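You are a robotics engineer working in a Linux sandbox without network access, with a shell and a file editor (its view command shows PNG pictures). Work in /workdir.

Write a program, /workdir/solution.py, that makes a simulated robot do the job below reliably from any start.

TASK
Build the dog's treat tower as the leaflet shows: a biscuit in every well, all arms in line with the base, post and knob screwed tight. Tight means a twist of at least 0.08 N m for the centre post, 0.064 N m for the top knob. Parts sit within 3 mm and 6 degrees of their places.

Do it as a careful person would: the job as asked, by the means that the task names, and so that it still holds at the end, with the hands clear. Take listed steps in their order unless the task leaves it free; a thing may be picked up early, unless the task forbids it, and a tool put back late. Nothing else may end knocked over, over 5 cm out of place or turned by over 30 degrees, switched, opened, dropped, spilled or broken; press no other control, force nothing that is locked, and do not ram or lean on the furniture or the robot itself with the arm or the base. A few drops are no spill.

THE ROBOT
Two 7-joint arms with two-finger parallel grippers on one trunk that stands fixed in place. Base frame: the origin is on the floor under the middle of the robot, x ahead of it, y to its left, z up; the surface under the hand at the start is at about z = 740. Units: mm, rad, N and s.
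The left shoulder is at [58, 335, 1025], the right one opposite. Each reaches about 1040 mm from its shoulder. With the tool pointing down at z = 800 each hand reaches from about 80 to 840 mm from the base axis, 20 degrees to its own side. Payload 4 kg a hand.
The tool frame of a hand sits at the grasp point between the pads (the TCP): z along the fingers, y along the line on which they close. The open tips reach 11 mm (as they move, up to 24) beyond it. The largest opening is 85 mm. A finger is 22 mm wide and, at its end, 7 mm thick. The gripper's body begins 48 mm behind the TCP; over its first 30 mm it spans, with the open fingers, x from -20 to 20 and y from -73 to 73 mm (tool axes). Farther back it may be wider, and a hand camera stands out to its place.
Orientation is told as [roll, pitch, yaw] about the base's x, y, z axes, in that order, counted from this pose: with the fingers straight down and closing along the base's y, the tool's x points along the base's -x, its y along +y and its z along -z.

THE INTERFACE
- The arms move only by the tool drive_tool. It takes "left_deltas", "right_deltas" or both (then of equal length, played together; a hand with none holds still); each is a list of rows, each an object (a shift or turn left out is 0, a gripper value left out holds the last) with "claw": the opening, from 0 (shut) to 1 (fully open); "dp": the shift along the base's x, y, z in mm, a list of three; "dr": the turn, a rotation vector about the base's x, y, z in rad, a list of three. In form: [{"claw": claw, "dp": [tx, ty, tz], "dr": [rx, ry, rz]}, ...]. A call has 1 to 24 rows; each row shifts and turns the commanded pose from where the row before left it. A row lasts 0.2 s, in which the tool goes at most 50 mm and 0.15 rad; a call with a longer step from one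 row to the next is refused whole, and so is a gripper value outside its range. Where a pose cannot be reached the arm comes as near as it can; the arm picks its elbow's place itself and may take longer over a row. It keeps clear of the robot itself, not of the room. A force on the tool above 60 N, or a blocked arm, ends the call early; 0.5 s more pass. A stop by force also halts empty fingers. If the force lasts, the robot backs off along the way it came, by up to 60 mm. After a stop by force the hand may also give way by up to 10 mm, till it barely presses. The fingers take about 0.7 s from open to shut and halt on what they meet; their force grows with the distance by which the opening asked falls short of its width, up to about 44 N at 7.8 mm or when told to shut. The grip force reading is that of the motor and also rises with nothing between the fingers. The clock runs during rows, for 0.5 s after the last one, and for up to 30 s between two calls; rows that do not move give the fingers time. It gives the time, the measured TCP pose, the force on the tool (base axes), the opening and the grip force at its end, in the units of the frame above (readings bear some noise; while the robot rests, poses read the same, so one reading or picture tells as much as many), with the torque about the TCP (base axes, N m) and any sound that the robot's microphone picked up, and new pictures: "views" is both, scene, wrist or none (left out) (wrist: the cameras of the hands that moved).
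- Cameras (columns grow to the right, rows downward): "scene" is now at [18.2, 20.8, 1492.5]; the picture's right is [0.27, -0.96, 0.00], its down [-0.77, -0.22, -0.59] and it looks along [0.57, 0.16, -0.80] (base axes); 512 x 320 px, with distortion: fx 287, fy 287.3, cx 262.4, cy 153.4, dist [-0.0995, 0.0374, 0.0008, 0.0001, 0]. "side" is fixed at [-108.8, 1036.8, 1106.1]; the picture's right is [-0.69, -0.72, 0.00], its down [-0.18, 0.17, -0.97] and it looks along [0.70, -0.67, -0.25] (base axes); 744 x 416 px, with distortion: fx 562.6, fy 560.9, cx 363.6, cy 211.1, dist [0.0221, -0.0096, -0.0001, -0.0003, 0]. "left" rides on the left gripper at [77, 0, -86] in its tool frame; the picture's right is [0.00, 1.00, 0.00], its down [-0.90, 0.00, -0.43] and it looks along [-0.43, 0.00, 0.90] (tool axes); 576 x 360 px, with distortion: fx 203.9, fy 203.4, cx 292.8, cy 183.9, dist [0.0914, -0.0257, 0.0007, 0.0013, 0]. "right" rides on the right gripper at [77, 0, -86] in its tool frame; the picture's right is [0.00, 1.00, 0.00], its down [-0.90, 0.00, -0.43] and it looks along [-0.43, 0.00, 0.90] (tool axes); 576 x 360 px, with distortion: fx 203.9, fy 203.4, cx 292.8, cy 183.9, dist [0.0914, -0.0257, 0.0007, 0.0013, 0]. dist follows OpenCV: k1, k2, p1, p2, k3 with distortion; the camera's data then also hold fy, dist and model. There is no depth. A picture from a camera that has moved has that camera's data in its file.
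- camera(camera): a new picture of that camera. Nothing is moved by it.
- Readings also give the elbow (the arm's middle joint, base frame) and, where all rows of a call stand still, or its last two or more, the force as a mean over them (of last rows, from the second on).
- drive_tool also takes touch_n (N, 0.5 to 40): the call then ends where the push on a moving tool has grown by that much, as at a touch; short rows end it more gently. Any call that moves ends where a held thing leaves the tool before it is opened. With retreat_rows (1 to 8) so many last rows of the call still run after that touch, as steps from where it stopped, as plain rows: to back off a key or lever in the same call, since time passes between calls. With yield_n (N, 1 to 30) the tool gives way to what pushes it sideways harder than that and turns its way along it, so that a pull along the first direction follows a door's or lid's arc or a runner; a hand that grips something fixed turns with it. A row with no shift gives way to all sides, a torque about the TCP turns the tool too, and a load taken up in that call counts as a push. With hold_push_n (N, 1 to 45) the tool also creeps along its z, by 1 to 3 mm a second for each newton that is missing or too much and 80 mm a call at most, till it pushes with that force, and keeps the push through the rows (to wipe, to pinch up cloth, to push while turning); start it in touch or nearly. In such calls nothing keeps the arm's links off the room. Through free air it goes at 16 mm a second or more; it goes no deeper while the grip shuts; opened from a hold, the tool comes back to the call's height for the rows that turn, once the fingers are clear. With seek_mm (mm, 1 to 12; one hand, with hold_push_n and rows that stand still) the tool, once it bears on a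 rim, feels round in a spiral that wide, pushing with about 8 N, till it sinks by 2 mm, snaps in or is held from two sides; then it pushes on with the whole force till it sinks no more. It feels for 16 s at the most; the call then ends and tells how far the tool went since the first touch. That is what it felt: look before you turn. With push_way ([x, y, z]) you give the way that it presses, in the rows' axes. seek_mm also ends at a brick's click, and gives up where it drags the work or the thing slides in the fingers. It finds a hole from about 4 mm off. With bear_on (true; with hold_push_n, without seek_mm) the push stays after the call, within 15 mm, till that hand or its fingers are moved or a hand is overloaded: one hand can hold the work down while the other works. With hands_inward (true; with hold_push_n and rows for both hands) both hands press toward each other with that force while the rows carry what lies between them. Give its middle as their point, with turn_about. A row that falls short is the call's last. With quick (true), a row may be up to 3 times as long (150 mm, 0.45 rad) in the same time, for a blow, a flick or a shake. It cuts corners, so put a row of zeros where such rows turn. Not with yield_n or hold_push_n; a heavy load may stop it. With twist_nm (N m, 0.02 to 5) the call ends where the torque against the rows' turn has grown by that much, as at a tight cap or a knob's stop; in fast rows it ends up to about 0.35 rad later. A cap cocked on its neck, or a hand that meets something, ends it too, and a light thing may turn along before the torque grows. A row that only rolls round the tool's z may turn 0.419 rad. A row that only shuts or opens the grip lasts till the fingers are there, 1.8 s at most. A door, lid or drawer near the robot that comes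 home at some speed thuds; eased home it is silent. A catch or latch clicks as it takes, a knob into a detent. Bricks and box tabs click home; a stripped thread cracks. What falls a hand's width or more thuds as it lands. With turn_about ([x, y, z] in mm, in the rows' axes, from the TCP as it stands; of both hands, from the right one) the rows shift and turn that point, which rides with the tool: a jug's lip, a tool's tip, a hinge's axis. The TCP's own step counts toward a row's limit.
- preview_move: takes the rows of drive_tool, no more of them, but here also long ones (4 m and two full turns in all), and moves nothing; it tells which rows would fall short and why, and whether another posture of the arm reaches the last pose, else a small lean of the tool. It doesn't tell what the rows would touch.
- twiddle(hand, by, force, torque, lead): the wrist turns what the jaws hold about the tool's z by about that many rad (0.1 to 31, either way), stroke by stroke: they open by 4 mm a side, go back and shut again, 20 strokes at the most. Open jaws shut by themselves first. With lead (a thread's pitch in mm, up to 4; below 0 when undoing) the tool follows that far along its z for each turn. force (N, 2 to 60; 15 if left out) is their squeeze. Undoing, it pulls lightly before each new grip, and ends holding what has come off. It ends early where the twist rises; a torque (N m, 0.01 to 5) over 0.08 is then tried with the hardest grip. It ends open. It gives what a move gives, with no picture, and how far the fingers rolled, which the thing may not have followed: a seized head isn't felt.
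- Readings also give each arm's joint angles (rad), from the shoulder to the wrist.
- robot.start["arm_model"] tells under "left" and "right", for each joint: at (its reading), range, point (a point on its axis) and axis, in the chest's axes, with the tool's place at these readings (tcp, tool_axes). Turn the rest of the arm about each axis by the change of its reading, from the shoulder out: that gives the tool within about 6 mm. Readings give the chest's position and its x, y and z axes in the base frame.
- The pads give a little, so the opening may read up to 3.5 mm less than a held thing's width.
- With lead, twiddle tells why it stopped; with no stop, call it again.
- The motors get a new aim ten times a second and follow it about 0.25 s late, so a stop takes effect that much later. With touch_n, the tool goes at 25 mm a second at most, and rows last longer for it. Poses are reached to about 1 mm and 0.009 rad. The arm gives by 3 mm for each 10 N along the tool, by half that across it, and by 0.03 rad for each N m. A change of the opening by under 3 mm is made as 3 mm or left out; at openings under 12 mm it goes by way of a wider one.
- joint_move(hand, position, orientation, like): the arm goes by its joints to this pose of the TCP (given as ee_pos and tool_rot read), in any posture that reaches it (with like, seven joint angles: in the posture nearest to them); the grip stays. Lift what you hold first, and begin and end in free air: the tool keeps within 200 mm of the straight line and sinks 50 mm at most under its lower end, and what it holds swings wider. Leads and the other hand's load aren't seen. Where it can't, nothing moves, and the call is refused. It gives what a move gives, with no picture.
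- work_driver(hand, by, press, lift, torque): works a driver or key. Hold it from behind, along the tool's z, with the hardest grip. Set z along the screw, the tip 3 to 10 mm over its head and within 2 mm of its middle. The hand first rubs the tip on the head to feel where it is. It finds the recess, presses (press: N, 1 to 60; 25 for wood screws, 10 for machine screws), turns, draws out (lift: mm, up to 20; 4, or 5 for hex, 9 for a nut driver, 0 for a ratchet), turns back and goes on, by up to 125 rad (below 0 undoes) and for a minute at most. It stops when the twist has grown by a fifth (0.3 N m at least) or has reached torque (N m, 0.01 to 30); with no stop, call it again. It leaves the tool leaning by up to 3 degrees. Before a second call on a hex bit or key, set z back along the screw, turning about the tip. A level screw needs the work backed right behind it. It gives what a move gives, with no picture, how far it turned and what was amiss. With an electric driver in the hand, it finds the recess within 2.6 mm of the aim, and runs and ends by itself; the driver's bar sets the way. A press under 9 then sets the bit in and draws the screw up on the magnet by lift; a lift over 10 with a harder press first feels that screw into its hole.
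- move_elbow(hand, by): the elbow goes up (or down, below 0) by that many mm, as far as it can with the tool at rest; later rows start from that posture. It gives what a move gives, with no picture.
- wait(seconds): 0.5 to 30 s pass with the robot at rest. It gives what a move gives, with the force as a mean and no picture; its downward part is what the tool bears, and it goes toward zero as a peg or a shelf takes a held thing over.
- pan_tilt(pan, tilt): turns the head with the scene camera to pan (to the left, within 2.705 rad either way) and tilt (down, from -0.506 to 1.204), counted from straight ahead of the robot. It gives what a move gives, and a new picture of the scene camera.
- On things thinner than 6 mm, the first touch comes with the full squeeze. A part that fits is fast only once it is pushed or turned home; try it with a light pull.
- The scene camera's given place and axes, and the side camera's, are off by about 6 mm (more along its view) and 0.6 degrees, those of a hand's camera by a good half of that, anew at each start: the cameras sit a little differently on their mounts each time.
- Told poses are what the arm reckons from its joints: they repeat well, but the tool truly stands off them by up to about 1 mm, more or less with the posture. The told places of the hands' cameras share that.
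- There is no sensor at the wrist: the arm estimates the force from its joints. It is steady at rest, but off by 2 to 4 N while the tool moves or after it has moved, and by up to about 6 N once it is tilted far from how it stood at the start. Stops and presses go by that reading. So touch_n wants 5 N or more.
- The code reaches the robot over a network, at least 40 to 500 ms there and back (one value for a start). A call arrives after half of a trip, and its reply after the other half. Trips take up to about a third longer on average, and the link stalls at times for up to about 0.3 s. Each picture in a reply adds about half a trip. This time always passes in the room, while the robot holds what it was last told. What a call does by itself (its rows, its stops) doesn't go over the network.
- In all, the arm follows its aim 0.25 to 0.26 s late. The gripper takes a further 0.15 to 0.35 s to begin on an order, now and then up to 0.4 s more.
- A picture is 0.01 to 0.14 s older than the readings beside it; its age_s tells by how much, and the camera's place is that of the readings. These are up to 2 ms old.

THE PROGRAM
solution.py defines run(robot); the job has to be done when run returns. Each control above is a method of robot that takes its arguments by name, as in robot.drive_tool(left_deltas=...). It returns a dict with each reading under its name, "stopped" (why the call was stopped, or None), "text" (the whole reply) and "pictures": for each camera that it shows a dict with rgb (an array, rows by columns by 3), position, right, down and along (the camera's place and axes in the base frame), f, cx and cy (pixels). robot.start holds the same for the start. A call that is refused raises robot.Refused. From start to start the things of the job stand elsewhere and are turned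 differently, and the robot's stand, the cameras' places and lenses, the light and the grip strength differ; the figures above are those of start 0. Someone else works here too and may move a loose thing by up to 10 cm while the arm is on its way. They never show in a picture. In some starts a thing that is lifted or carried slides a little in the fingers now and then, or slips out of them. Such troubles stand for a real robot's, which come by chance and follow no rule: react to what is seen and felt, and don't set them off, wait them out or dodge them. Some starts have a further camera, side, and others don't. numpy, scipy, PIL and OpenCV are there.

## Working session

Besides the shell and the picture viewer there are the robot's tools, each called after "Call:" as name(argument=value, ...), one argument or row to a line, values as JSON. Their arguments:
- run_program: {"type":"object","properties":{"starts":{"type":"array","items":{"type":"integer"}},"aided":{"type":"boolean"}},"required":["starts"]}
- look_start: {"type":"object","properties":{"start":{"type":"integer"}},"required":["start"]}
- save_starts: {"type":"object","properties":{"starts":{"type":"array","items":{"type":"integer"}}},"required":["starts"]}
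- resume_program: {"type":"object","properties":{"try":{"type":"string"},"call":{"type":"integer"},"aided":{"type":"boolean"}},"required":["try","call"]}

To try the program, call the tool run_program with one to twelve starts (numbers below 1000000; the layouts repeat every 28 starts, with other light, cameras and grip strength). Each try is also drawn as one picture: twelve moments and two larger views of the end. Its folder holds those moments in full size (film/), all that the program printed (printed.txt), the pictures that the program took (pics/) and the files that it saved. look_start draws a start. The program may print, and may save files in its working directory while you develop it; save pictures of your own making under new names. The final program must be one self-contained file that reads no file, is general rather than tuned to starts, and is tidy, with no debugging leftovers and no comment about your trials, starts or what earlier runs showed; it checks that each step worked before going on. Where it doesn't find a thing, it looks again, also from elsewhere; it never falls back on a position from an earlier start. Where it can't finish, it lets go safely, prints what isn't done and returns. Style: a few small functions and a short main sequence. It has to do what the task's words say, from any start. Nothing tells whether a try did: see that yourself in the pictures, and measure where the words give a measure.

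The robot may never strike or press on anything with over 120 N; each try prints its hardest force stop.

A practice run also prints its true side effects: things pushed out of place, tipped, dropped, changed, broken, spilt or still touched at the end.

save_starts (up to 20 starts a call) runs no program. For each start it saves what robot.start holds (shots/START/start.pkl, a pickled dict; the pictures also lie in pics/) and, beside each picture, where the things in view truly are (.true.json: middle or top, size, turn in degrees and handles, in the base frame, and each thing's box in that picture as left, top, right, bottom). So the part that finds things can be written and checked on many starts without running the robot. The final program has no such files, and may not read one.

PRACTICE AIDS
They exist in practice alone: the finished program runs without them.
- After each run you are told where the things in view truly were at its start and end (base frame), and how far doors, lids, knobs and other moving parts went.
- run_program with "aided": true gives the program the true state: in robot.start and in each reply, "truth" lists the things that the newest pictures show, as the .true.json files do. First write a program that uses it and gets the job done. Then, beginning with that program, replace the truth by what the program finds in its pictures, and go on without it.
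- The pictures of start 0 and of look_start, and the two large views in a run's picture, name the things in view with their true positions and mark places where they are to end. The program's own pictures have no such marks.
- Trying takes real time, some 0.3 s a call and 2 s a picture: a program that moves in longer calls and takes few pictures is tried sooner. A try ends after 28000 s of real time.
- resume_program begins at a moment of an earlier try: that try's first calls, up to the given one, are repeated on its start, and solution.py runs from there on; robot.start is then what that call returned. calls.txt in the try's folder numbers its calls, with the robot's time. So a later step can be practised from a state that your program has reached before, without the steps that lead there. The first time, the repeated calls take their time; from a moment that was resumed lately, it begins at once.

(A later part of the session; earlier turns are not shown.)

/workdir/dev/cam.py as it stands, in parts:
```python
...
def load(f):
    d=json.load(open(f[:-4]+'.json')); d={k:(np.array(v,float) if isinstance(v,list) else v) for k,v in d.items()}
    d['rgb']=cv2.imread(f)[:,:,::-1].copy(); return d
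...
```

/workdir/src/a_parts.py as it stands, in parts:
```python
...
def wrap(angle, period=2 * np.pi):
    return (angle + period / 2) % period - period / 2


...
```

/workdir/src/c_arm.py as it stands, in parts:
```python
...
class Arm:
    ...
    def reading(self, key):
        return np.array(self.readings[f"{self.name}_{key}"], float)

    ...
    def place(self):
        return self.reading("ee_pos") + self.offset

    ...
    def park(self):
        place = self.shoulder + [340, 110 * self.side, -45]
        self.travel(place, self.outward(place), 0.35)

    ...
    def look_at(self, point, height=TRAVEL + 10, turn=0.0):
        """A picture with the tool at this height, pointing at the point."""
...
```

Call:
run_program(
  starts=[100,101,102,103,104,105,106,107,108,109,110,111],
  aided=false,
)

```text
start 100: the program ran to its end; ended at 1018 s after 595 calls; force stops 0; side effects: none; picture: runs/025_start100/film.png
truly, at the start (base frame, mm): puzzle base middle [683.0, 111.0, 755.0], turned -90.0 degrees; blue tier middle [699.0, 622.0, 750.0], turned -56.0 degrees; round biscuit middle [526.0, -80.0, 750.0], turned -110.0 degrees; round biscuit middle [507.0, -133.0, 750.0], turned -93.0 degrees; round biscuit middle [488.0, -185.0, 750.0], turned -76.0 degrees; yellow tier middle [520.0, 373.0, 750.0], turned -95.0 degrees; round biscuit middle [564.0, -94.0, 750.0], turned -70.0 degrees; round biscuit middle [545.0, -146.0, 750.0], turned -53.0 degrees; round biscuit middle [525.0, -199.0, 750.0], turned -36.0 degrees; red tier middle [726.0, 373.0, 750.0], turned -73.0 degrees; round biscuit middle [601.0, -107.0, 750.0], turned -30.0 degrees; round biscuit middle [582.0, -160.0, 750.0], turned -13.0 degrees; round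 biscuit middle [563.0, -213.0, 750.0], turned 4.0 degrees; green cover middle [761.0, -143.0, 746.0], turned -178.0 degrees; spacer ring middle [472.0, -322.0, 745.0], turned -11.0 degrees; centre post middle [756.0, -298.0, 795.0], turned -102.0 degrees
truly, at the end (base frame, mm): puzzle base middle [547.0, 109.0, 755.0], turned -95.0 degrees; blue tier middle [545.0, 109.0, 780.0], turned -94.0 degrees; round biscuit middle [594.0, 106.0, 782.0], turned -123.0 degrees; round biscuit middle [595.0, 106.0, 802.0], turned -78.0 degrees; round biscuit middle [491.0, 56.0, 802.0], turned -22.0 degrees; yellow tier middle [519.0, 97.0, 800.0], turned 146.0 degrees; round biscuit middle [499.0, 170.0, 782.0], turned -12.0 degrees; round biscuit middle [499.0, 170.0, 802.0], turned 58.0 degrees; round biscuit middle [498.0, 170.0, 822.0], turned 81.0 degrees; red tier middle [545.0, 109.0, 820.0], turned -94.0 degrees; round biscuit middle [492.0, 56.0, 782.0], turned -1.0 degrees; round biscuit middle [594.0, 107.0, 822.0], turned -61.0 degrees; round biscuit middle [491.0, 58.0, 822.0], turned 44.0 degrees; green cover middle [545.0, 109.0, 836.0], turned -94.0 degrees; spacer ring middle [528.0, 110.0, 847.0], turned 63.0 degrees; centre post middle [529.0, 110.0, 813.0], turned -69.0 degrees
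putting on the biscuit: the biscuit is not where it was
The tower is built.

start 101: the program ran to its end; ended at 423 s after 315 calls; force stops 0; side effects: none; picture: runs/025_start101/film.png
truly, at the start (base frame, mm): puzzle base middle [616.0, 21.0, 755.0], turned -89.0 degrees; blue tier middle [616.0, 484.0, 750.0], turned -161.0 degrees; round biscuit middle [413.0, -196.0, 750.0], turned -82.0 degrees; round biscuit middle [420.0, -251.0, 750.0], turned -65.0 degrees; round biscuit middle [428.0, -307.0, 750.0], turned -48.0 degrees; yellow tier middle [464.0, 278.0, 750.0], turned -89.0 degrees; round biscuit middle [452.0, -190.0, 750.0], turned -42.0 degrees; round biscuit middle [460.0, -246.0, 750.0], turned -25.0 degrees; round biscuit middle [467.0, -301.0, 750.0], turned -8.0 degrees; red tier middle [688.0, 245.0, 750.0], turned -28.0 degrees; round biscuit middle [492.0, -185.0, 750.0], turned -2.0 degrees; round biscuit middle [499.0, -241.0, 750.0], turned 15.0 degrees; round biscuit middle [507.0, -296.0, 750.0], turned 32.0 degrees; green cover middle [685.0, -192.0, 746.0], turned -179.0 degrees; spacer ring middle [483.0, -396.0, 745.0], turned -131.0 degrees; centre post middle [644.0, -360.0, 795.0], turned -77.0 degrees
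truly, at the end (base frame, mm): puzzle base middle [617.0, 7.0, 755.0], turned -97.0 degrees; blue tier middle [589.0, -5.0, 780.0], turned 142.0 degrees; round biscuit middle [413.0, -196.0, 750.0], turned -82.0 degrees; round biscuit middle [420.0, -251.0, 750.0], turned -65.0 degrees; round biscuit middle [428.0, -307.0, 750.0], turned -48.0 degrees; yellow tier middle [441.0, 331.0, 750.0], turned -83.0 degrees; round biscuit middle [665.0, 0.0, 782.0], turned -46.0 degrees; round biscuit middle [460.0, -246.0, 750.0], turned -25.0 degrees; round biscuit middle [467.0, -301.0, 750.0], turned -8.0 degrees; red tier middle [688.0, 245.0, 750.0], turned -28.0 degrees; round biscuit middle [574.0, 71.0, 782.0], turned 68.0 degrees; round biscuit middle [559.0, -43.0, 782.0], turned 57.0 degrees; round biscuit middle [507.0, -296.0, 750.0], turned 32.0 degrees; green cover middle [685.0, -192.0, 746.0], turned -179.0 degrees; spacer ring middle [483.0, -396.0, 745.0], turned -131.0 degrees; centre post middle [599.0, 9.0, 813.0], turned -53.0 degrees
setting up the base: the pictures of the base do not agree
putting on the yellow tier: the yellow tier has left the fingers
putting on the yellow tier: the left hand does not get to [518.  52. 960.]
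putting on the yellow tier: the left hand does not get to [518.  53. 960.]
putting on the yellow tier: the left hand does not get to [518.  53. 960.]
putting on the yellow tier: the left hand does not get to [517.  53. 960.]
putting on the yellow tier: the left hand does not get to [517.  53. 960.]
Not done: putting on the yellow tier, and the steps after it.

start 102: the program ran to its end; ended at 999 s after 630 calls; force stops 0; side effects: none; picture: runs/025_start102/film.png
truly, at the start (base frame, mm): puzzle base middle [668.0, 22.0, 755.0], turned -94.0 degrees; blue tier middle [680.0, 497.0, 750.0], turned -27.0 degrees; round biscuit middle [544.0, -159.0, 750.0], turned -94.0 degrees; round biscuit middle [540.0, -215.0, 750.0], turned -77.0 degrees; round biscuit middle [536.0, -271.0, 750.0], turned -60.0 degrees; yellow tier middle [542.0, 264.0, 750.0], turned 159.0 degrees; round biscuit middle [584.0, -162.0, 750.0], turned -54.0 degrees; round biscuit middle [579.0, -218.0, 750.0], turned -37.0 degrees; round biscuit middle [575.0, -274.0, 750.0], turned -20.0 degrees; red tier middle [782.0, 269.0, 750.0], turned -23.0 degrees; round biscuit middle [623.0, -165.0, 750.0], turned -14.0 degrees; round biscuit middle [619.0, -221.0, 750.0], turned 3.0 degrees; round biscuit middle [615.0, -277.0, 750.0], turned 20.0 degrees; green cover middle [806.0, -193.0, 746.0], turned -99.0 degrees; spacer ring middle [680.0, -419.0, 745.0], turned -145.0 degrees; centre post middle [810.0, -358.0, 795.0], turned -99.0 degrees
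truly, at the end (base frame, mm): puzzle base middle [586.0, 58.0, 755.0], turned -92.0 degrees; blue tier middle [584.0, 58.0, 780.0], turned -92.0 degrees; round biscuit middle [635.0, 56.0, 782.0], turned -116.0 degrees; round biscuit middle [635.0, 57.0, 802.0], turned -93.0 degrees; round biscuit middle [536.0, 117.0, 822.0], turned 84.0 degrees; yellow tier middle [559.0, 45.0, 800.0], turned 148.0 degrees; round biscuit middle [536.0, 118.0, 782.0], turned 83.0 degrees; round biscuit middle [537.0, 117.0, 802.0], turned 83.0 degrees; round biscuit middle [534.0, 2.0, 822.0], turned 47.0 degrees; red tier middle [584.0, 58.0, 820.0], turned -92.0 degrees; round biscuit middle [535.0, 4.0, 782.0], turned 40.0 degrees; round biscuit middle [533.0, 1.0, 802.0], turned 47.0 degrees; round biscuit middle [635.0, 56.0, 822.0], turned 9.0 degrees; green cover middle [584.0, 58.0, 836.0], turned -92.0 degrees; spacer ring middle [567.0, 58.0, 847.0], turned -102.0 degrees; centre post middle [568.0, 59.0, 813.0], turned -64.0 degrees
setting up the base: the pictures of the base do not agree
The tower is built.

start 103: the program ran to its end; ended at 847 s after 592 calls; force stops 0; side effects: none; picture: runs/025_start103/film.png
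truly, at the start (base frame, mm): puzzle base middle [653.0, 180.0, 755.0], turned -90.0 degrees; blue tier middle [744.0, 625.0, 750.0], turned 1.0 degrees; round biscuit middle [497.0, -10.0, 750.0], turned -95.0 degrees; round biscuit middle [492.0, -66.0, 750.0], turned -78.0 degrees; round biscuit middle [487.0, -121.0, 750.0], turned -61.0 degrees; yellow tier middle [531.0, 448.0, 750.0], turned -87.0 degrees; round biscuit middle [537.0, -13.0, 750.0], turned -55.0 degrees; round biscuit middle [532.0, -69.0, 750.0], turned -38.0 degrees; round biscuit middle [527.0, -125.0, 750.0], turned -21.0 degrees; red tier middle [755.0, 393.0, 750.0], turned -23.0 degrees; round biscuit middle [576.0, -17.0, 750.0], turned -15.0 degrees; round biscuit middle [571.0, -73.0, 750.0], turned 2.0 degrees; round biscuit middle [567.0, -128.0, 750.0], turned 19.0 degrees; green cover middle [736.0, -26.0, 746.0], turned -6.0 degrees; spacer ring middle [423.0, -218.0, 745.0], turned -149.0 degrees; centre post middle [674.0, -185.0, 795.0], turned -107.0 degrees
truly, at the end (base frame, mm): puzzle base middle [514.0, 139.0, 755.0], turned -98.0 degrees; blue tier middle [513.0, 139.0, 780.0], turned -97.0 degrees; round biscuit middle [471.0, 204.0, 782.0], turned -34.0 degrees; round biscuit middle [562.0, 132.0, 802.0], turned -93.0 degrees; round biscuit middle [563.0, 134.0, 822.0], turned -85.0 degrees; yellow tier middle [486.0, 127.0, 800.0], turned 143.0 degrees; round biscuit middle [562.0, 132.0, 782.0], turned -72.0 degrees; round biscuit middle [471.0, 203.0, 802.0], turned 56.0 degrees; round biscuit middle [469.0, 203.0, 822.0], turned 80.0 degrees; red tier middle [513.0, 139.0, 820.0], turned -96.0 degrees; round biscuit middle [457.0, 90.0, 782.0], turned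 -44.0 degrees; round biscuit middle [457.0, 88.0, 802.0], turned 27.0 degrees; round biscuit middle [459.0, 89.0, 822.0], turned 49.0 degrees; green cover middle [490.0, 156.0, 836.0], turned 24.0 degrees; spacer ring middle [496.0, 141.0, 847.0], turned -170.0 degrees; centre post middle [496.0, 141.0, 813.0], turned -82.0 degrees
putting on the biscuit: the biscuit is not where it was
The tower is built.

start 104: the program ran to its end; ended at 1028 s after 639 calls; force stops 0; side effects: none; picture: runs/025_start104/film.png
truly, at the start (base frame, mm): puzzle base middle [695.0, 22.0, 755.0], turned -88.0 degrees; blue tier middle [740.0, 520.0, 750.0], turned 131.0 degrees; round biscuit middle [551.0, -151.0, 750.0], turned -98.0 degrees; round biscuit middle [544.0, -206.0, 750.0], turned -81.0 degrees; round biscuit middle [536.0, -262.0, 750.0], turned -64.0 degrees; yellow tier middle [575.0, 251.0, 750.0], turned -94.0 degrees; round biscuit middle [591.0, -156.0, 750.0], turned -58.0 degrees; round biscuit middle [583.0, -211.0, 750.0], turned -41.0 degrees; round biscuit middle [576.0, -267.0, 750.0], turned -24.0 degrees; red tier middle [800.0, 282.0, 750.0], turned -23.0 degrees; round biscuit middle [630.0, -161.0, 750.0], turned -18.0 degrees; round biscuit middle [623.0, -217.0, 750.0], turned -1.0 degrees; round biscuit middle [616.0, -272.0, 750.0], turned 16.0 degrees; green cover middle [762.0, -194.0, 746.0], turned -89.0 degrees; spacer ring middle [572.0, -463.0, 745.0], turned -174.0 degrees; centre post middle [737.0, -374.0, 795.0], turned -126.0 degrees
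truly, at the end (base frame, mm): puzzle base middle [616.0, 19.0, 755.0], turned -105.0 degrees; blue tier middle [595.0, 40.0, 780.0], turned 15.0 degrees; round biscuit middle [581.0, 89.0, 782.0], turned 0.0 degrees; round biscuit middle [553.0, -21.0, 802.0], turned -36.0 degrees; round biscuit middle [554.0, -22.0, 822.0], turned -37.0 degrees; yellow tier middle [615.0, 20.0, 800.0], turned -105.0 degrees; round biscuit middle [553.0, -21.0, 782.0], turned -34.0 degrees; round biscuit middle [582.0, 89.0, 802.0], turned 48.0 degrees; round biscuit middle [580.0, 89.0, 822.0], turned 87.0 degrees; red tier middle [615.0, 20.0, 820.0], turned -105.0 degrees; round biscuit middle [663.0, 7.0, 782.0], turned -61.0 degrees; round biscuit middle [664.0, 6.0, 802.0], turned -55.0 degrees; round biscuit middle [664.0, 8.0, 822.0], turned 6.0 degrees; green cover middle [615.0, 20.0, 836.0], turned -105.0 degrees; spacer ring middle [599.0, 24.0, 847.0], turned 173.0 degrees; centre post middle [599.0, 23.0, 813.0], turned -97.0 degrees
putting on the blue tier: the blue tier has left the fingers
putting on the blue tier: the blue tier has left the fingers
putting on the biscuit: the biscuit is not where it was
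The tower is built.

start 105: the program ran to its end; ended at 814 s after 580 calls; force stops 0; side effects: none; picture: runs/025_start105/film.png
truly, at the start (base frame, mm): puzzle base middle [597.0, 19.0, 755.0], turned -91.0 degrees; blue tier middle [694.0, 496.0, 750.0], turned -24.0 degrees; round biscuit middle [435.0, -170.0, 750.0], turned -73.0 degrees; round biscuit middle [451.0, -223.0, 750.0], turned -56.0 degrees; round biscuit middle [467.0, -277.0, 750.0], turned -39.0 degrees; yellow tier middle [469.0, 274.0, 750.0], turned -92.0 degrees; round biscuit middle [474.0, -158.0, 750.0], turned -33.0 degrees; round biscuit middle [490.0, -212.0, 750.0], turned -16.0 degrees; round biscuit middle [506.0, -266.0, 750.0], turned 1.0 degrees; red tier middle [705.0, 261.0, 750.0], turned -28.0 degrees; round biscuit middle [512.0, -147.0, 750.0], turned 7.0 degrees; round biscuit middle [528.0, -201.0, 750.0], turned 24.0 degrees; round biscuit middle [544.0, -254.0, 750.0], turned 41.0 degrees; green cover middle [724.0, -190.0, 746.0], turned -2.0 degrees; spacer ring middle [450.0, -494.0, 745.0], turned -82.0 degrees; centre post middle [606.0, -415.0, 795.0], turned -90.0 degrees
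truly, at the end (base frame, mm): puzzle base middle [598.0, 20.0, 755.0], turned -95.0 degrees; blue tier middle [597.0, 20.0, 780.0], turned -94.0 degrees; round biscuit middle [647.0, 16.0, 802.0], turned -105.0 degrees; round biscuit middle [544.0, -33.0, 802.0], turned -69.0 degrees; round biscuit middle [542.0, -32.0, 822.0], turned -22.0 degrees; yellow tier middle [597.0, 20.0, 800.0], turned -94.0 degrees; round biscuit middle [543.0, -33.0, 782.0], turned 10.0 degrees; round biscuit middle [551.0, 82.0, 802.0], turned 81.0 degrees; round biscuit middle [550.0, 81.0, 822.0], turned 104.0 degrees; red tier middle [596.0, 20.0, 820.0], turned -94.0 degrees; round biscuit middle [551.0, 81.0, 782.0], turned 103.0 degrees; round biscuit middle [649.0, 17.0, 782.0], turned 6.0 degrees; round biscuit middle [646.0, 17.0, 822.0], turned 15.0 degrees; green cover middle [573.0, 36.0, 836.0], turned 26.0 degrees; spacer ring middle [580.0, 22.0, 847.0], turned 8.0 degrees; centre post middle [580.0, 21.0, 813.0], turned -48.0 degrees
The tower is built.

start 106: the program ran to its end; ended at 880 s after 610 calls; force stops 0; side effects: none; picture: runs/025_start106/film.png
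truly, at the start (base frame, mm): puzzle base middle [682.0, 121.0, 755.0], turned -95.0 degrees; blue tier middle [812.0, 615.0, 750.0], turned -96.0 degrees; round biscuit middle [491.0, -76.0, 750.0], turned -91.0 degrees; round biscuit middle [489.0, -132.0, 750.0], turned -74.0 degrees; round biscuit middle [488.0, -188.0, 750.0], turned -57.0 degrees; yellow tier middle [466.0, 400.0, 750.0], turned 172.0 degrees; round biscuit middle [531.0, -77.0, 750.0], turned -51.0 degrees; round biscuit middle [529.0, -133.0, 750.0], turned -34.0 degrees; round biscuit middle [528.0, -189.0, 750.0], turned -17.0 degrees; red tier middle [723.0, 369.0, 750.0], turned -27.0 degrees; round biscuit middle [571.0, -78.0, 750.0], turned -11.0 degrees; round biscuit middle [569.0, -134.0, 750.0], turned 6.0 degrees; round biscuit middle [568.0, -190.0, 750.0], turned 23.0 degrees; green cover middle [731.0, -138.0, 746.0], turned -91.0 degrees; spacer ring middle [544.0, -319.0, 745.0], turned -21.0 degrees; centre post middle [673.0, -287.0, 795.0], turned -60.0 degrees
truly, at the end (base frame, mm): puzzle base middle [634.0, 96.0, 755.0], turned -99.0 degrees; blue tier middle [606.0, 87.0, 780.0], turned 141.0 degrees; round biscuit middle [576.0, 48.0, 782.0], turned -81.0 degrees; round biscuit middle [575.0, 48.0, 802.0], turned -50.0 degrees; round biscuit middle [682.0, 91.0, 822.0], turned -87.0 degrees; yellow tier middle [610.0, 114.0, 800.0], turned 22.0 degrees; round biscuit middle [592.0, 162.0, 782.0], turned 56.0 degrees; round biscuit middle [592.0, 162.0, 802.0], turned 78.0 degrees; round biscuit middle [576.0, 48.0, 822.0], turned 6.0 degrees; red tier middle [633.0, 97.0, 820.0], turned -98.0 degrees; round biscuit middle [682.0, 91.0, 782.0], turned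 -36.0 degrees; round biscuit middle [682.0, 90.0, 802.0], turned -21.0 degrees; round biscuit middle [591.0, 162.0, 822.0], turned 121.0 degrees; green cover middle [633.0, 97.0, 836.0], turned -98.0 degrees; spacer ring middle [616.0, 99.0, 847.0], turned 12.0 degrees; centre post middle [616.0, 99.0, 813.0], turned -38.0 degrees
measuring the base: the pictures of the base do not agree
The tower is built.

start 107: the program ran to its end; ended at 1045 s after 640 calls; force stops 0; side effects: none; picture: runs/025_start107/film.png
truly, at the start (base frame, mm): puzzle base middle [660.0, -34.0, 755.0], turned -94.0 degrees; blue tier middle [725.0, 424.0, 750.0], turned 27.0 degrees; round biscuit middle [500.0, -227.0, 750.0], turned -102.0 degrees; round biscuit middle [488.0, -282.0, 750.0], turned -85.0 degrees; round biscuit middle [477.0, -337.0, 750.0], turned -68.0 degrees; yellow tier middle [532.0, 179.0, 750.0], turned -91.0 degrees; round biscuit middle [539.0, -235.0, 750.0], turned -62.0 degrees; round biscuit middle [528.0, -290.0, 750.0], turned -45.0 degrees; round biscuit middle [516.0, -345.0, 750.0], turned -28.0 degrees; red tier middle [801.0, 190.0, 750.0], turned -8.0 degrees; round biscuit middle [578.0, -243.0, 750.0], turned -22.0 degrees; round biscuit middle [567.0, -298.0, 750.0], turned -5.0 degrees; round biscuit middle [556.0, -353.0, 750.0], turned 12.0 degrees; green cover middle [743.0, -254.0, 746.0], turned -10.0 degrees; spacer ring middle [829.0, -411.0, 745.0], turned -101.0 degrees; centre post middle [670.0, -449.0, 795.0], turned -82.0 degrees
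truly, at the end (base frame, mm): puzzle base middle [622.0, -6.0, 755.0], turned -125.0 degrees; blue tier middle [621.0, -6.0, 780.0], turned -124.0 degrees; round biscuit middle [663.0, -34.0, 782.0], turned -150.0 degrees; round biscuit middle [663.0, -32.0, 802.0], turned -111.0 degrees; round biscuit middle [662.0, -32.0, 822.0], turned -112.0 degrees; yellow tier middle [621.0, -5.0, 800.0], turned -124.0 degrees; round biscuit middle [612.0, 71.0, 782.0], turned 11.0 degrees; round biscuit middle [549.0, -25.0, 802.0], turned -26.0 degrees; round biscuit middle [609.0, 72.0, 822.0], turned 60.0 degrees; red tier middle [620.0, -5.0, 820.0], turned -123.0 degrees; round biscuit middle [549.0, -25.0, 782.0], turned 6.0 degrees; round biscuit middle [612.0, 71.0, 802.0], turned 75.0 degrees; round biscuit middle [549.0, -26.0, 822.0], turned 55.0 degrees; green cover middle [607.0, 20.0, 836.0], turned -3.0 degrees; spacer ring middle [606.0, 4.0, 847.0], turned -63.0 degrees; centre post middle [607.0, 4.0, 813.0], turned -45.0 degrees
putting on the green cover: the green cover has left the fingers
putting on the spacer ring: the spacer ring is not where it was
The tower is built.

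start 108: the program ran to its end; ended at 854 s after 599 calls; force stops 0; side effects: none; picture: runs/025_start108/film.png
truly, at the start (base frame, mm): puzzle base middle [510.0, 9.0, 755.0], turned 79.0 degrees; blue tier middle [535.0, 475.0, 750.0], turned 11.0 degrees; round biscuit middle [508.0, -204.0, 750.0], turned -89.0 degrees; round biscuit middle [509.0, -260.0, 750.0], turned -72.0 degrees; round biscuit middle [510.0, -316.0, 750.0], turned -55.0 degrees; yellow tier middle [540.0, 273.0, 750.0], turned -87.0 degrees; round biscuit middle [548.0, -203.0, 750.0], turned -49.0 degrees; round biscuit middle [549.0, -259.0, 750.0], turned -32.0 degrees; round biscuit middle [550.0, -315.0, 750.0], turned -15.0 degrees; red tier middle [745.0, 268.0, 750.0], turned 105.0 degrees; round biscuit middle [588.0, -202.0, 750.0], turned -9.0 degrees; round biscuit middle [589.0, -258.0, 750.0], turned 8.0 degrees; round biscuit middle [590.0, -314.0, 750.0], turned 25.0 degrees; green cover middle [732.0, -163.0, 746.0], turned -84.0 degrees; spacer ring middle [879.0, -343.0, 745.0], turned -142.0 degrees; centre post middle [677.0, -380.0, 795.0], turned -87.0 degrees
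truly, at the end (base frame, mm): puzzle base middle [512.0, 13.0, 755.0], turned 67.0 degrees; blue tier middle [542.0, 16.0, 780.0], turned -52.0 degrees; round biscuit middle [469.0, 31.0, 782.0], turned -124.0 degrees; round biscuit middle [469.0, 29.0, 802.0], turned -115.0 degrees; round biscuit middle [468.0, 29.0, 822.0], turned -90.0 degrees; yellow tier middle [542.0, 17.0, 800.0], turned -51.0 degrees; round biscuit middle [582.0, 49.0, 782.0], turned -25.0 degrees; round biscuit middle [583.0, 49.0, 802.0], turned 0.0 degrees; round biscuit middle [581.0, 49.0, 822.0], turned 9.0 degrees; red tier middle [513.0, 12.0, 820.0], turned 69.0 degrees; round biscuit middle [538.0, -57.0, 782.0], turned 51.0 degrees; round biscuit middle [539.0, -58.0, 802.0], turned 99.0 degrees; round biscuit middle [539.0, -58.0, 822.0], turned 122.0 degrees; green cover middle [531.0, -10.0, 836.0], turned -171.0 degrees; spacer ring middle [529.0, 6.0, 847.0], turned 142.0 degrees; centre post middle [528.0, 6.0, 813.0], turned -59.0 degrees
putting on the yellow tier: the yellow tier is not where it was
putting on the spacer ring: the spacer ring has left the fingers
The tower is built.

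start 109: the program ran to its end; ended at 865 s after 624 calls; force stops 0; side effects: none; picture: runs/025_start109/film.png
truly, at the start (base frame, mm): puzzle base middle [606.0, 26.0, 755.0], turned -90.0 degrees; blue tier middle [572.0, 488.0, 750.0], turned 75.0 degrees; round biscuit middle [442.0, -197.0, 750.0], turned -101.0 degrees; round biscuit middle [432.0, -252.0, 750.0], turned -84.0 degrees; round biscuit middle [422.0, -307.0, 750.0], turned -67.0 degrees; yellow tier middle [475.0, 284.0, 750.0], turned -89.0 degrees; round biscuit middle [482.0, -205.0, 750.0], turned -61.0 degrees; round biscuit middle [471.0, -260.0, 750.0], turned -44.0 degrees; round biscuit middle [461.0, -315.0, 750.0], turned -27.0 degrees; red tier middle [686.0, 253.0, 750.0], turned -34.0 degrees; round biscuit middle [521.0, -212.0, 750.0], turned -21.0 degrees; round biscuit middle [511.0, -267.0, 750.0], turned -4.0 degrees; round biscuit middle [500.0, -322.0, 750.0], turned 13.0 degrees; green cover middle [690.0, -198.0, 746.0], turned -158.0 degrees; spacer ring middle [433.0, -449.0, 745.0], turned -127.0 degrees; centre post middle [689.0, -366.0, 795.0], turned -82.0 degrees
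truly, at the end (base frame, mm): puzzle base middle [606.0, 26.0, 755.0], turned -96.0 degrees; blue tier middle [581.0, 43.0, 780.0], turned 24.0 degrees; round biscuit middle [549.0, -26.0, 782.0], turned -5.0 degrees; round biscuit middle [550.0, -26.0, 802.0], turned -46.0 degrees; round biscuit middle [550.0, -26.0, 822.0], turned 29.0 degrees; yellow tier middle [604.0, 26.0, 800.0], turned -95.0 degrees; round biscuit middle [560.0, 89.0, 782.0], turned 48.0 degrees; round biscuit middle [560.0, 88.0, 802.0], turned 72.0 degrees; round biscuit middle [651.0, 20.0, 822.0], turned -17.0 degrees; red tier middle [604.0, 26.0, 820.0], turned -95.0 degrees; round biscuit middle [654.0, 21.0, 782.0], turned -30.0 degrees; round biscuit middle [654.0, 21.0, 802.0], turned -16.0 degrees; round biscuit middle [559.0, 88.0, 822.0], turned 114.0 degrees; green cover middle [604.0, 26.0, 836.0], turned -95.0 degrees; spacer ring middle [587.0, 27.0, 847.0], turned -33.0 degrees; centre post middle [588.0, 27.0, 813.0], turned -51.0 degrees
putting on the biscuit: the biscuit is not where it was
putting on the red tier: the red tier has left the fingers
putting on the green cover: the green cover has left the fingers
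The tower is built.

start 110: the program ran to its end; ended at 944 s after 620 calls; force stops 0; side effects: none; picture: runs/025_start110/film.png
truly, at the start (base frame, mm): puzzle base middle [720.0, 13.0, 755.0], turned -173.0 degrees; blue tier middle [548.0, 476.0, 750.0], turned -153.0 degrees; round biscuit middle [473.0, -172.0, 750.0], turned -97.0 degrees; round biscuit middle [466.0, -228.0, 750.0], turned -80.0 degrees; round biscuit middle [459.0, -283.0, 750.0], turned -63.0 degrees; yellow tier middle [482.0, 183.0, 750.0], turned 35.0 degrees; round biscuit middle [513.0, -177.0, 750.0], turned -57.0 degrees; round biscuit middle [506.0, -233.0, 750.0], turned -40.0 degrees; round biscuit middle [499.0, -288.0, 750.0], turned -23.0 degrees; red tier middle [720.0, 246.0, 750.0], turned -171.0 degrees; round biscuit middle [552.0, -182.0, 750.0], turned -17.0 degrees; round biscuit middle [545.0, -238.0, 750.0], turned 0.0 degrees; round biscuit middle [538.0, -293.0, 750.0], turned 17.0 degrees; green cover middle [704.0, -214.0, 746.0], turned -95.0 degrees; spacer ring middle [499.0, -480.0, 745.0], turned 86.0 degrees; centre post middle [822.0, -364.0, 795.0], turned -85.0 degrees
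truly, at the end (base frame, mm): puzzle base middle [608.0, -4.0, 755.0], turned -162.0 degrees; blue tier middle [608.0, -3.0, 780.0], turned -162.0 degrees; round biscuit middle [624.0, -48.0, 782.0], turned -15.0 degrees; round biscuit middle [624.0, -49.0, 802.0], turned 35.0 degrees; round biscuit middle [540.0, 27.0, 822.0], turned -60.0 degrees; yellow tier middle [587.0, 16.0, 800.0], turned 78.0 degrees; round biscuit middle [540.0, 26.0, 782.0], turned -92.0 degrees; round biscuit middle [539.0, 27.0, 802.0], turned -28.0 degrees; round biscuit middle [624.0, -48.0, 822.0], turned 169.0 degrees; red tier middle [608.0, -2.0, 820.0], turned -162.0 degrees; round biscuit middle [648.0, 64.0, 782.0], turned 15.0 degrees; round biscuit middle [647.0, 63.0, 802.0], turned 37.0 degrees; round biscuit middle [646.0, 63.0, 822.0], turned 59.0 degrees; green cover middle [608.0, -2.0, 836.0], turned -161.0 degrees; spacer ring middle [603.0, 13.0, 847.0], turned 135.0 degrees; centre post middle [603.0, 13.0, 813.0], turned -56.0 degrees
putting on the green cover: the green cover has left the fingers
putting on the green cover: the green cover is not where it was
The tower is built.

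start 111: the program ran to its end; ended at 954 s after 582 calls; force stops 0; side effects: none; picture: runs/025_start111/film.png
truly, at the start (base frame, mm): puzzle base middle [639.0, 114.0, 755.0], turned -173.0 degrees; blue tier middle [602.0, 631.0, 750.0], turned 83.0 degrees; round biscuit middle [531.0, -55.0, 750.0], turned -83.0 degrees; round biscuit middle [539.0, -110.0, 750.0], turned -66.0 degrees; round biscuit middle [546.0, -166.0, 750.0], turned -49.0 degrees; yellow tier middle [558.0, 380.0, 750.0], turned 174.0 degrees; round biscuit middle [571.0, -50.0, 750.0], turned -43.0 degrees; round biscuit middle [578.0, -105.0, 750.0], turned -26.0 degrees; round biscuit middle [585.0, -161.0, 750.0], turned -9.0 degrees; red tier middle [793.0, 373.0, 750.0], turned -25.0 degrees; round biscuit middle [611.0, -44.0, 750.0], turned -3.0 degrees; round biscuit middle [618.0, -100.0, 750.0], turned 14.0 degrees; round biscuit middle [625.0, -156.0, 750.0], turned 31.0 degrees; green cover middle [797.0, -122.0, 746.0], turned -78.0 degrees; spacer ring middle [823.0, -269.0, 745.0], turned -7.0 degrees; centre post middle [682.0, -282.0, 795.0], turned -94.0 degrees
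truly, at the end (base frame, mm): puzzle base middle [555.0, 96.0, 755.0], turned 154.0 degrees; blue tier middle [553.0, 126.0, 780.0], turned 35.0 degrees; round biscuit middle [536.0, 53.0, 782.0], turned -58.0 degrees; round biscuit middle [536.0, 52.0, 802.0], turned -48.0 degrees; round biscuit middle [537.0, 53.0, 822.0], turned -25.0 degrees; yellow tier middle [556.0, 97.0, 800.0], turned 156.0 degrees; round biscuit middle [630.0, 118.0, 782.0], turned -51.0 degrees; round biscuit middle [629.0, 118.0, 802.0], turned -51.0 degrees; round biscuit middle [630.0, 119.0, 822.0], turned -23.0 degrees; red tier middle [580.0, 114.0, 820.0], turned -84.0 degrees; round biscuit middle [524.0, 168.0, 782.0], turned 108.0 degrees; round biscuit middle [524.0, 167.0, 802.0], turned 114.0 degrees; round biscuit middle [524.0, 167.0, 822.0], turned 136.0 degrees; green cover middle [579.0, 114.0, 836.0], turned -84.0 degrees; spacer ring middle [563.0, 112.0, 847.0], turned 27.0 degrees; centre post middle [563.0, 112.0, 813.0], turned -65.0 degrees
The tower is built.
```

```bash
cd /workdir && ls runs/025_start101 && cat runs/025_start101/printed.txt && sed -n 225,330p runs/025_start101/calls.txt | cut -c1-260
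```

```text
calls.txt
film
film.png
pics
printed.txt
solution.py
setting up the base: the pictures of the base do not agree
putting on the yellow tier: the yellow tier has left the fingers
putting on the yellow tier: the left hand does not get to [518.  52. 960.]
putting on the yellow tier: the left hand does not get to [518.  53. 960.]
putting on the yellow tier: the left hand does not get to [518.  53. 960.]
putting on the yellow tier: the left hand does not get to [517.  53. 960.]
putting on the yellow tier: the left hand does not get to [517.  53. 960.]
Not done: putting on the yellow tier, and the steps after it.
225 324.4 s drive_tool
226 324.5 s camera
227 325.3 s drive_tool
228 326.1 s drive_tool
229 326.9 s drive_tool
230 328.7 s drive_tool
231 330.1 s drive_tool
232 331.2 s drive_tool
233 332.6 s drive_tool
234 334.3 s drive_tool
235 334.4 s camera
236 335.4 s drive_tool
237 336.4 s drive_tool
238 336.5 s camera
239 337.3 s drive_tool
240 338.1 s drive_tool
241 339.3 s drive_tool
242 340.5 s drive_tool
243 342.0 s drive_tool
244 343.2 s drive_tool
245 344.6 s drive_tool
246 344.7 s camera
247 347.2 s drive_tool
248 348.0 s drive_tool
249 349.6 s drive_tool
250 349.7 s camera
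251 352.0 s drive_tool
252 352.1 s camera
253 353.4 s drive_tool
254 355.4 s drive_tool
255 356.6 s drive_tool
256 356.7 s camera
257 357.5 s drive_tool
258 358.3 s drive_tool
259 359.1 s drive_tool
260 360.9 s drive_tool
261 362.8 s drive_tool
262 363.9 s drive_tool
263 365.6 s drive_tool
264 366.8 s drive_tool
265 368.3 s drive_tool
266 371.0 s drive_tool
267 371.1 s camera
268 373.0 s drive_tool
269 374.0 s drive_tool
270 374.1 s camera
271 376.3 s drive_tool
272 377.1 s drive_tool
273 377.9 s drive_tool
274 378.7 s drive_tool
275 379.4 s drive_tool
276 381.6 s drive_tool
277 381.6 s camera
278 383.6 s drive_tool
279 384.6 s drive_tool
280 384.6 s camera
281 386.6 s drive_tool
282 387.4 s drive_tool
283 388.1 s drive_tool
284 388.9 s drive_tool
285 389.7 s drive_tool
286 391.7 s drive_tool
287 391.8 s camera
288 393.8 s drive_tool
289 394.8 s drive_tool
290 394.9 s camera
291 396.9 s drive_tool
292 397.7 s drive_tool
293 398.5 s drive_tool
294 399.3 s drive_tool
295 400.1 s drive_tool
296 402.1 s drive_tool
297 402.2 s camera
298 404.1 s drive_tool
299 405.1 s drive_tool
300 405.2 s camera
301 407.1 s drive_tool
302 407.9 s drive_tool
303 408.7 s drive_tool
304 409.5 s drive_tool
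305 410.2 s drive_tool
306 412.2 s drive_tool
307 412.3 s camera
308 414.2 s drive_tool
309 415.2 s drive_tool
310 415.2 s camera
311 417.2 s drive_tool
312 418.0 s drive_tool
313 418.8 s drive_tool
314 419.5 s drive_tool
315 422.7 s drive_tool
```

View /workdir/runs/025_start101/film.png

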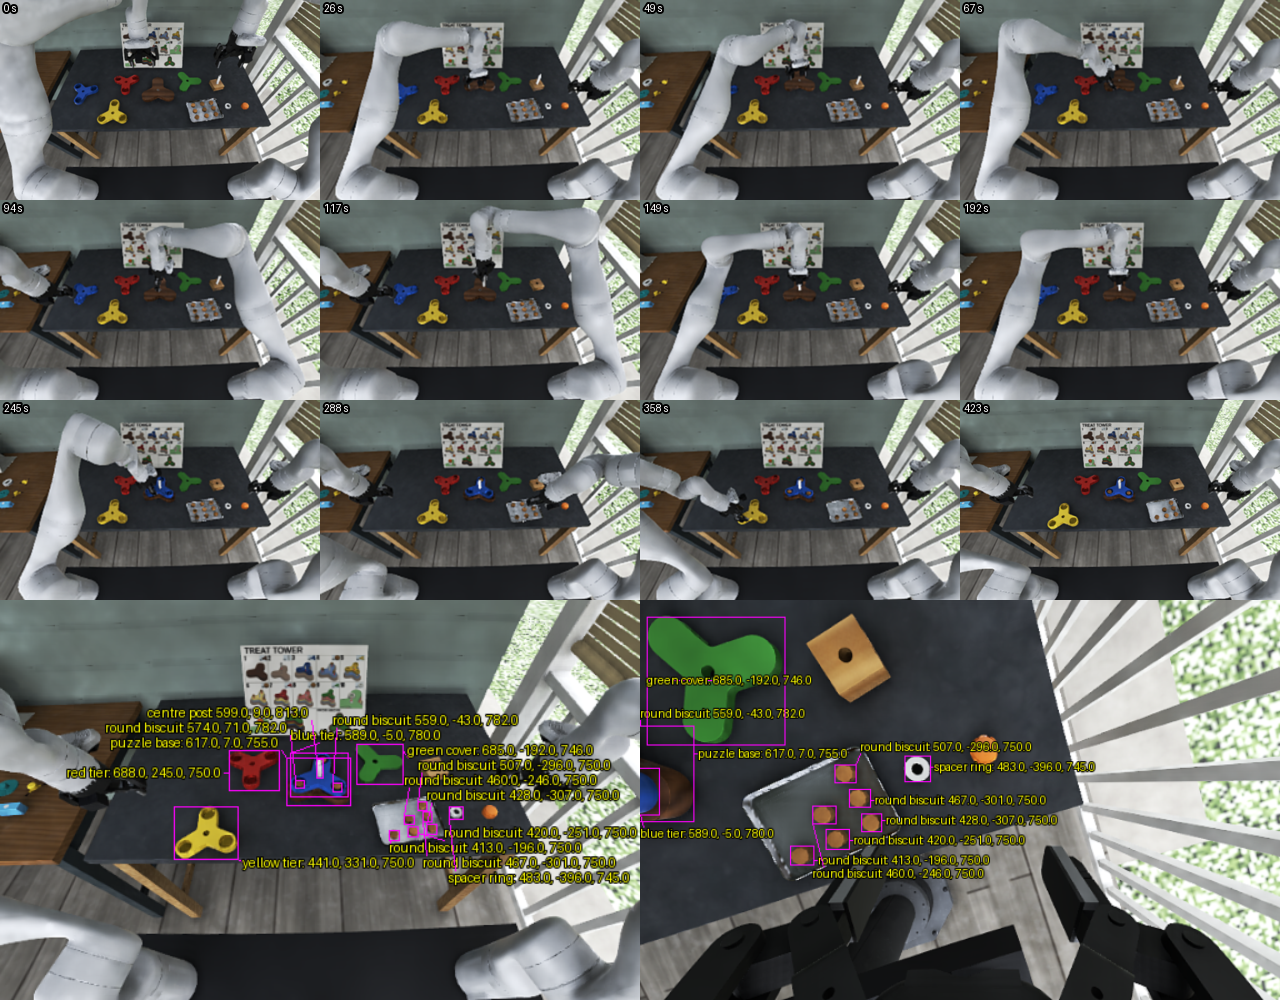

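```bash
cd /workdir && cp solution.py v/final_025.py && cat > solution.py <<'E'
import numpy as np
def run(robot):
    print(robot.start["text"][:2500])
    m=robot.start.get("arm_model")
    if m: print([j["range"] for j in m["left"]["joints"]] if "joints" in m["left"] else m["left"])
E
python3 - <<'E'
import pickle,glob
s=pickle.load(open(sorted(glob.glob('/workdir/shots/*/start.pkl'))[0],'rb'))
print(s['arm_model']['left'])
E
ls runs/025_start101/pics | tail -40; cat runs/025_start101/pics/$(ls runs/025_start101/pics | grep json | tail -1)
```

```text
{'at': [-0.44035, 0.74613, -1.25873, 1.40167, 0.70616, 1.48702, 2.3555], 'range': [[-3.05433, 3.05433], [-2.19911, 2.19911], [-3.05433, 3.05433], [0.03491, 2.53073], [-3.05433, 3.05433], [-2.04204, 2.04204], [-3.05433, 3.05433]], 'point': [[60.0, 330.0, -128.4], [57.7, 334.9, 0.0], [184.2, 401.5, 154.5], [310.2, 458.7, 313.1], [453.8, 308.1, 300.1], [528.3, 233.3, 291.5], [528.5, 233.0, 124.0]], 'axis': [[0.0, 0.0, -1.0], [-0.4263, 0.9046, 0.0], [0.6141, 0.2894, 0.7343], [0.5012, 0.5757, -0.6461], [0.7043, -0.7051, -0.0819], [0.7076, 0.7066, 0.0009], [0.002, -0.0007, -1.0]], 'slides': [False, False, False, False, False, False, False], 'tcp': [528.8, 232.9, -18.0], 'tool_axes': [[-1.0, 0.0, -0.002], [0.0, 1.0, -0.0007], [0.002, -0.0007, -1.0]]}
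246_right.json
246_right.png
254_right.json
254_right.png
257_right.json
257_right.png
262_right.json
262_right.png
271_right.json
271_right.png
274_right.json
274_right.png
283_right.json
283_right.png
287_left.json
287_left.png
289_left.json
289_left.png
293_left.json
293_left.png
305_left.json
305_left.png
308_left.json
308_left.png
316_left.json
316_left.png
319_left.json
319_left.png
326_left.json
326_left.png
329_left.json
329_left.png
337_left.json
337_left.png
340_left.json
340_left.png
347_left.json
347_left.png
350_left.json
350_left.png
{"position": [621.3, 82.5, 1065.8], "right": [-0.4096, -0.9123, 0.0026], "down": [-0.9081, 0.4079, 0.0947], "along": [-0.0874, 0.0365, -0.9955], "f": 203.9, "cx": 292.8, "cy": 183.9, "fy": 203.4, "dist": [0.0914, -0.0257, 0.0007, 0.0013, 0], "model": "radial", "age_s": 0.042}
```

Call:
resume_program(
  try="025_start101",
  call=273,
)

```text
start 101: the program ran to its end; ended at 378 s after 0 calls; force stops 0; side effects: none; picture: runs/026_start101/film.png
truly, at the start (base frame, mm): puzzle base middle [616.0, 21.0, 755.0], turned -89.0 degrees; blue tier middle [616.0, 484.0, 750.0], turned -161.0 degrees; round biscuit middle [413.0, -196.0, 750.0], turned -82.0 degrees; round biscuit middle [420.0, -251.0, 750.0], turned -65.0 degrees; round biscuit middle [428.0, -307.0, 750.0], turned -48.0 degrees; yellow tier middle [464.0, 278.0, 750.0], turned -89.0 degrees; round biscuit middle [452.0, -190.0, 750.0], turned -42.0 degrees; round biscuit middle [460.0, -246.0, 750.0], turned -25.0 degrees; round biscuit middle [467.0, -301.0, 750.0], turned -8.0 degrees; red tier middle [688.0, 245.0, 750.0], turned -28.0 degrees; round biscuit middle [492.0, -185.0, 750.0], turned -2.0 degrees; round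 biscuit middle [499.0, -241.0, 750.0], turned 15.0 degrees; round biscuit middle [507.0, -296.0, 750.0], turned 32.0 degrees; green cover middle [685.0, -192.0, 746.0], turned -179.0 degrees; spacer ring middle [483.0, -396.0, 745.0], turned -131.0 degrees; centre post middle [644.0, -360.0, 795.0], turned -77.0 degrees
truly, at the end (base frame, mm): puzzle base middle [617.0, 7.0, 755.0], turned -97.0 degrees; blue tier middle [589.0, -5.0, 780.0], turned 142.0 degrees; round biscuit middle [413.0, -196.0, 750.0], turned -82.0 degrees; round biscuit middle [420.0, -251.0, 750.0], turned -65.0 degrees; round biscuit middle [428.0, -307.0, 750.0], turned -48.0 degrees; yellow tier middle [441.0, 331.0, 750.0], turned -83.0 degrees; round biscuit middle [665.0, 0.0, 782.0], turned -46.0 degrees; round biscuit middle [460.0, -246.0, 750.0], turned -25.0 degrees; round biscuit middle [467.0, -301.0, 750.0], turned -8.0 degrees; red tier middle [688.0, 245.0, 750.0], turned -28.0 degrees; round biscuit middle [574.0, 71.0, 782.0], turned 68.0 degrees; round biscuit middle [559.0, -43.0, 782.0], turned 57.0 degrees; round biscuit middle [507.0, -296.0, 750.0], turned 32.0 degrees; green cover middle [685.0, -192.0, 746.0], turned -179.0 degrees; spacer ring middle [483.0, -396.0, 745.0], turned -131.0 degrees; centre post middle [599.0, 9.0, 813.0], turned -53.0 degrees
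clock: 377.9
left_ee_pos: [529.7, 61.5, 960.5]
left_tool_rot: [0.002, 0.347, -2.857]
left_wrist_force: [0.9, -1.2, 1.7]
left_wrist_torque: [0.31, 0.16, 0.06]
left_grip_width: 85.1
left_grip_force: 0.1
left_joint angles: [3.061, -0.991, 1.607, 1.599, 1.332, 1.595, -1.78]
left_elbow: [408.0, 346.0, 1260.9]
left hand out of reach, approached as far as the arm can: row 1 (row 1: joint 1 at its end (1 is at the shoulder); short by 8.0 mm and 0.07 rad)
right_ee_pos: [397.9, -443.7, 979.7]
right_tool_rot: [-0.005, 0.354, 2.831]
right_wrist_force: [-1.4, -1.6, 0.1]
right_wrist_torque: [0.17, -0.19, 0.11]
right_grip_width: 85.1
right_grip_force: 0.1
right_joint angles: [-1.124, -0.012, -0.761, 2.171, -0.051, 0.625, 0.087]
right_elbow: [50.1, -324.9, 1444.9]
left joints allow a turn about the tool's z of: [4.712, -1.222]
chest position: [-0.0, -0.1, 1024.8]
chest axes: [[1.0, 0.0, 0.0], [0.0, 1.0, 0.0], [0.0, 0.0, 1.0]]
head pan, tilt: [-0.035, 0.942]
{'at': [0.24766, 0.61575, -0.46513, 1.10706, 0.26302, 1.47428, 2.47889], 'range': [[-3.05433, 3.05433], [-2.19911, 2.19911], [-3.05433, 3.05433], [0.03491, 2.53073], [-3.05433, 3.05433], [-2.04204, 2.04204], [-3.05433, 3.05433]], 'point': [[60.0, 330.0, -128.4], [61.3, 335.2, 0.0], [180.7, 311.6, 171.7], [294.8, 276.9, 345.1], [454.8, 144.3, 326.6], [537.8, 79.4, 316.4], [537.6, 79.2, 149.0]], 'axis': [[0.0, 0.0, -1.0], [0.2451, 0.9695, 0.0], [0.56, -0.1416, 0.8163], [0.574, 0.7768, -0.2591], [0.7848, -0.6122, -0.0966], [0.615, 0.7885, -0.0003], [-0.0003, -0.0002, -1.0]], 'slides': [False, False, False, False, False, False, False], 'tcp': [537.6, 79.2, 6.9], 'tool_axes': [[-1.0, -0.0004, 0.0003], [-0.0004, 1.0, -0.0002], [-0.0003, -0.0002, -1.0]]}
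```

```bash
cd /workdir && cat > dev/exp_unwind.py <<'E'
def dbg(*a): print(*a)
def maybe_drop(a,r,o): return r
def show(arm,t): print(t, arm.place.round(), round(arm.yaw,2), round(arm.tilt,2), arm.reading('joint angles'), arm.reading('elbow'), arm.readings['clock'])
def run(robot):
    arm=Arm(robot,'left',dict(robot.start)); show(arm,'start')
    j=arm.reading('joint angles')
    like=[float(wrap(j[0]+np.pi)),-j[1],float(wrap(j[2]+np.pi)),*j[3:]]
    try:
        arm.readings.update(robot.joint_move(hand='left',position=arm.reading('ee_pos').tolist(),orientation=arm.reading('tool_rot').tolist(),like=[float(x) for x in like])); show(arm,'in place'); print(arm.readings['text'][:1200])
    except robot.Refused as e: print('refused',e)
    arm.park(); show(arm,'park')
    try:
        arm.readings.update(robot.joint_move(hand='left',position=arm.reading('ee_pos').tolist(),orientation=arm.reading('tool_rot').tolist(),like=[-0.3,0.1,0,2.1,0,0.6,0])); show(arm,'at park'); print(arm.readings['text'][:1200])
    except robot.Refused as e: print('refused',e)
    for p,h,turn in (((599,9,790),960,0.9),((620,290,740),1030,0),((446,278,740),970,0),((599,9,790),960,0),((599,9,790),960,0.9)):
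        try: arm.look_at(np.array(p,float),h,turn)
        except Failed as e: print(e)
        show(arm,str(p))
E
cat src/a_parts.py src/b_vision.py src/c_arm.py dev/exp_unwind.py > solution.py
```

```text
(no output)
```

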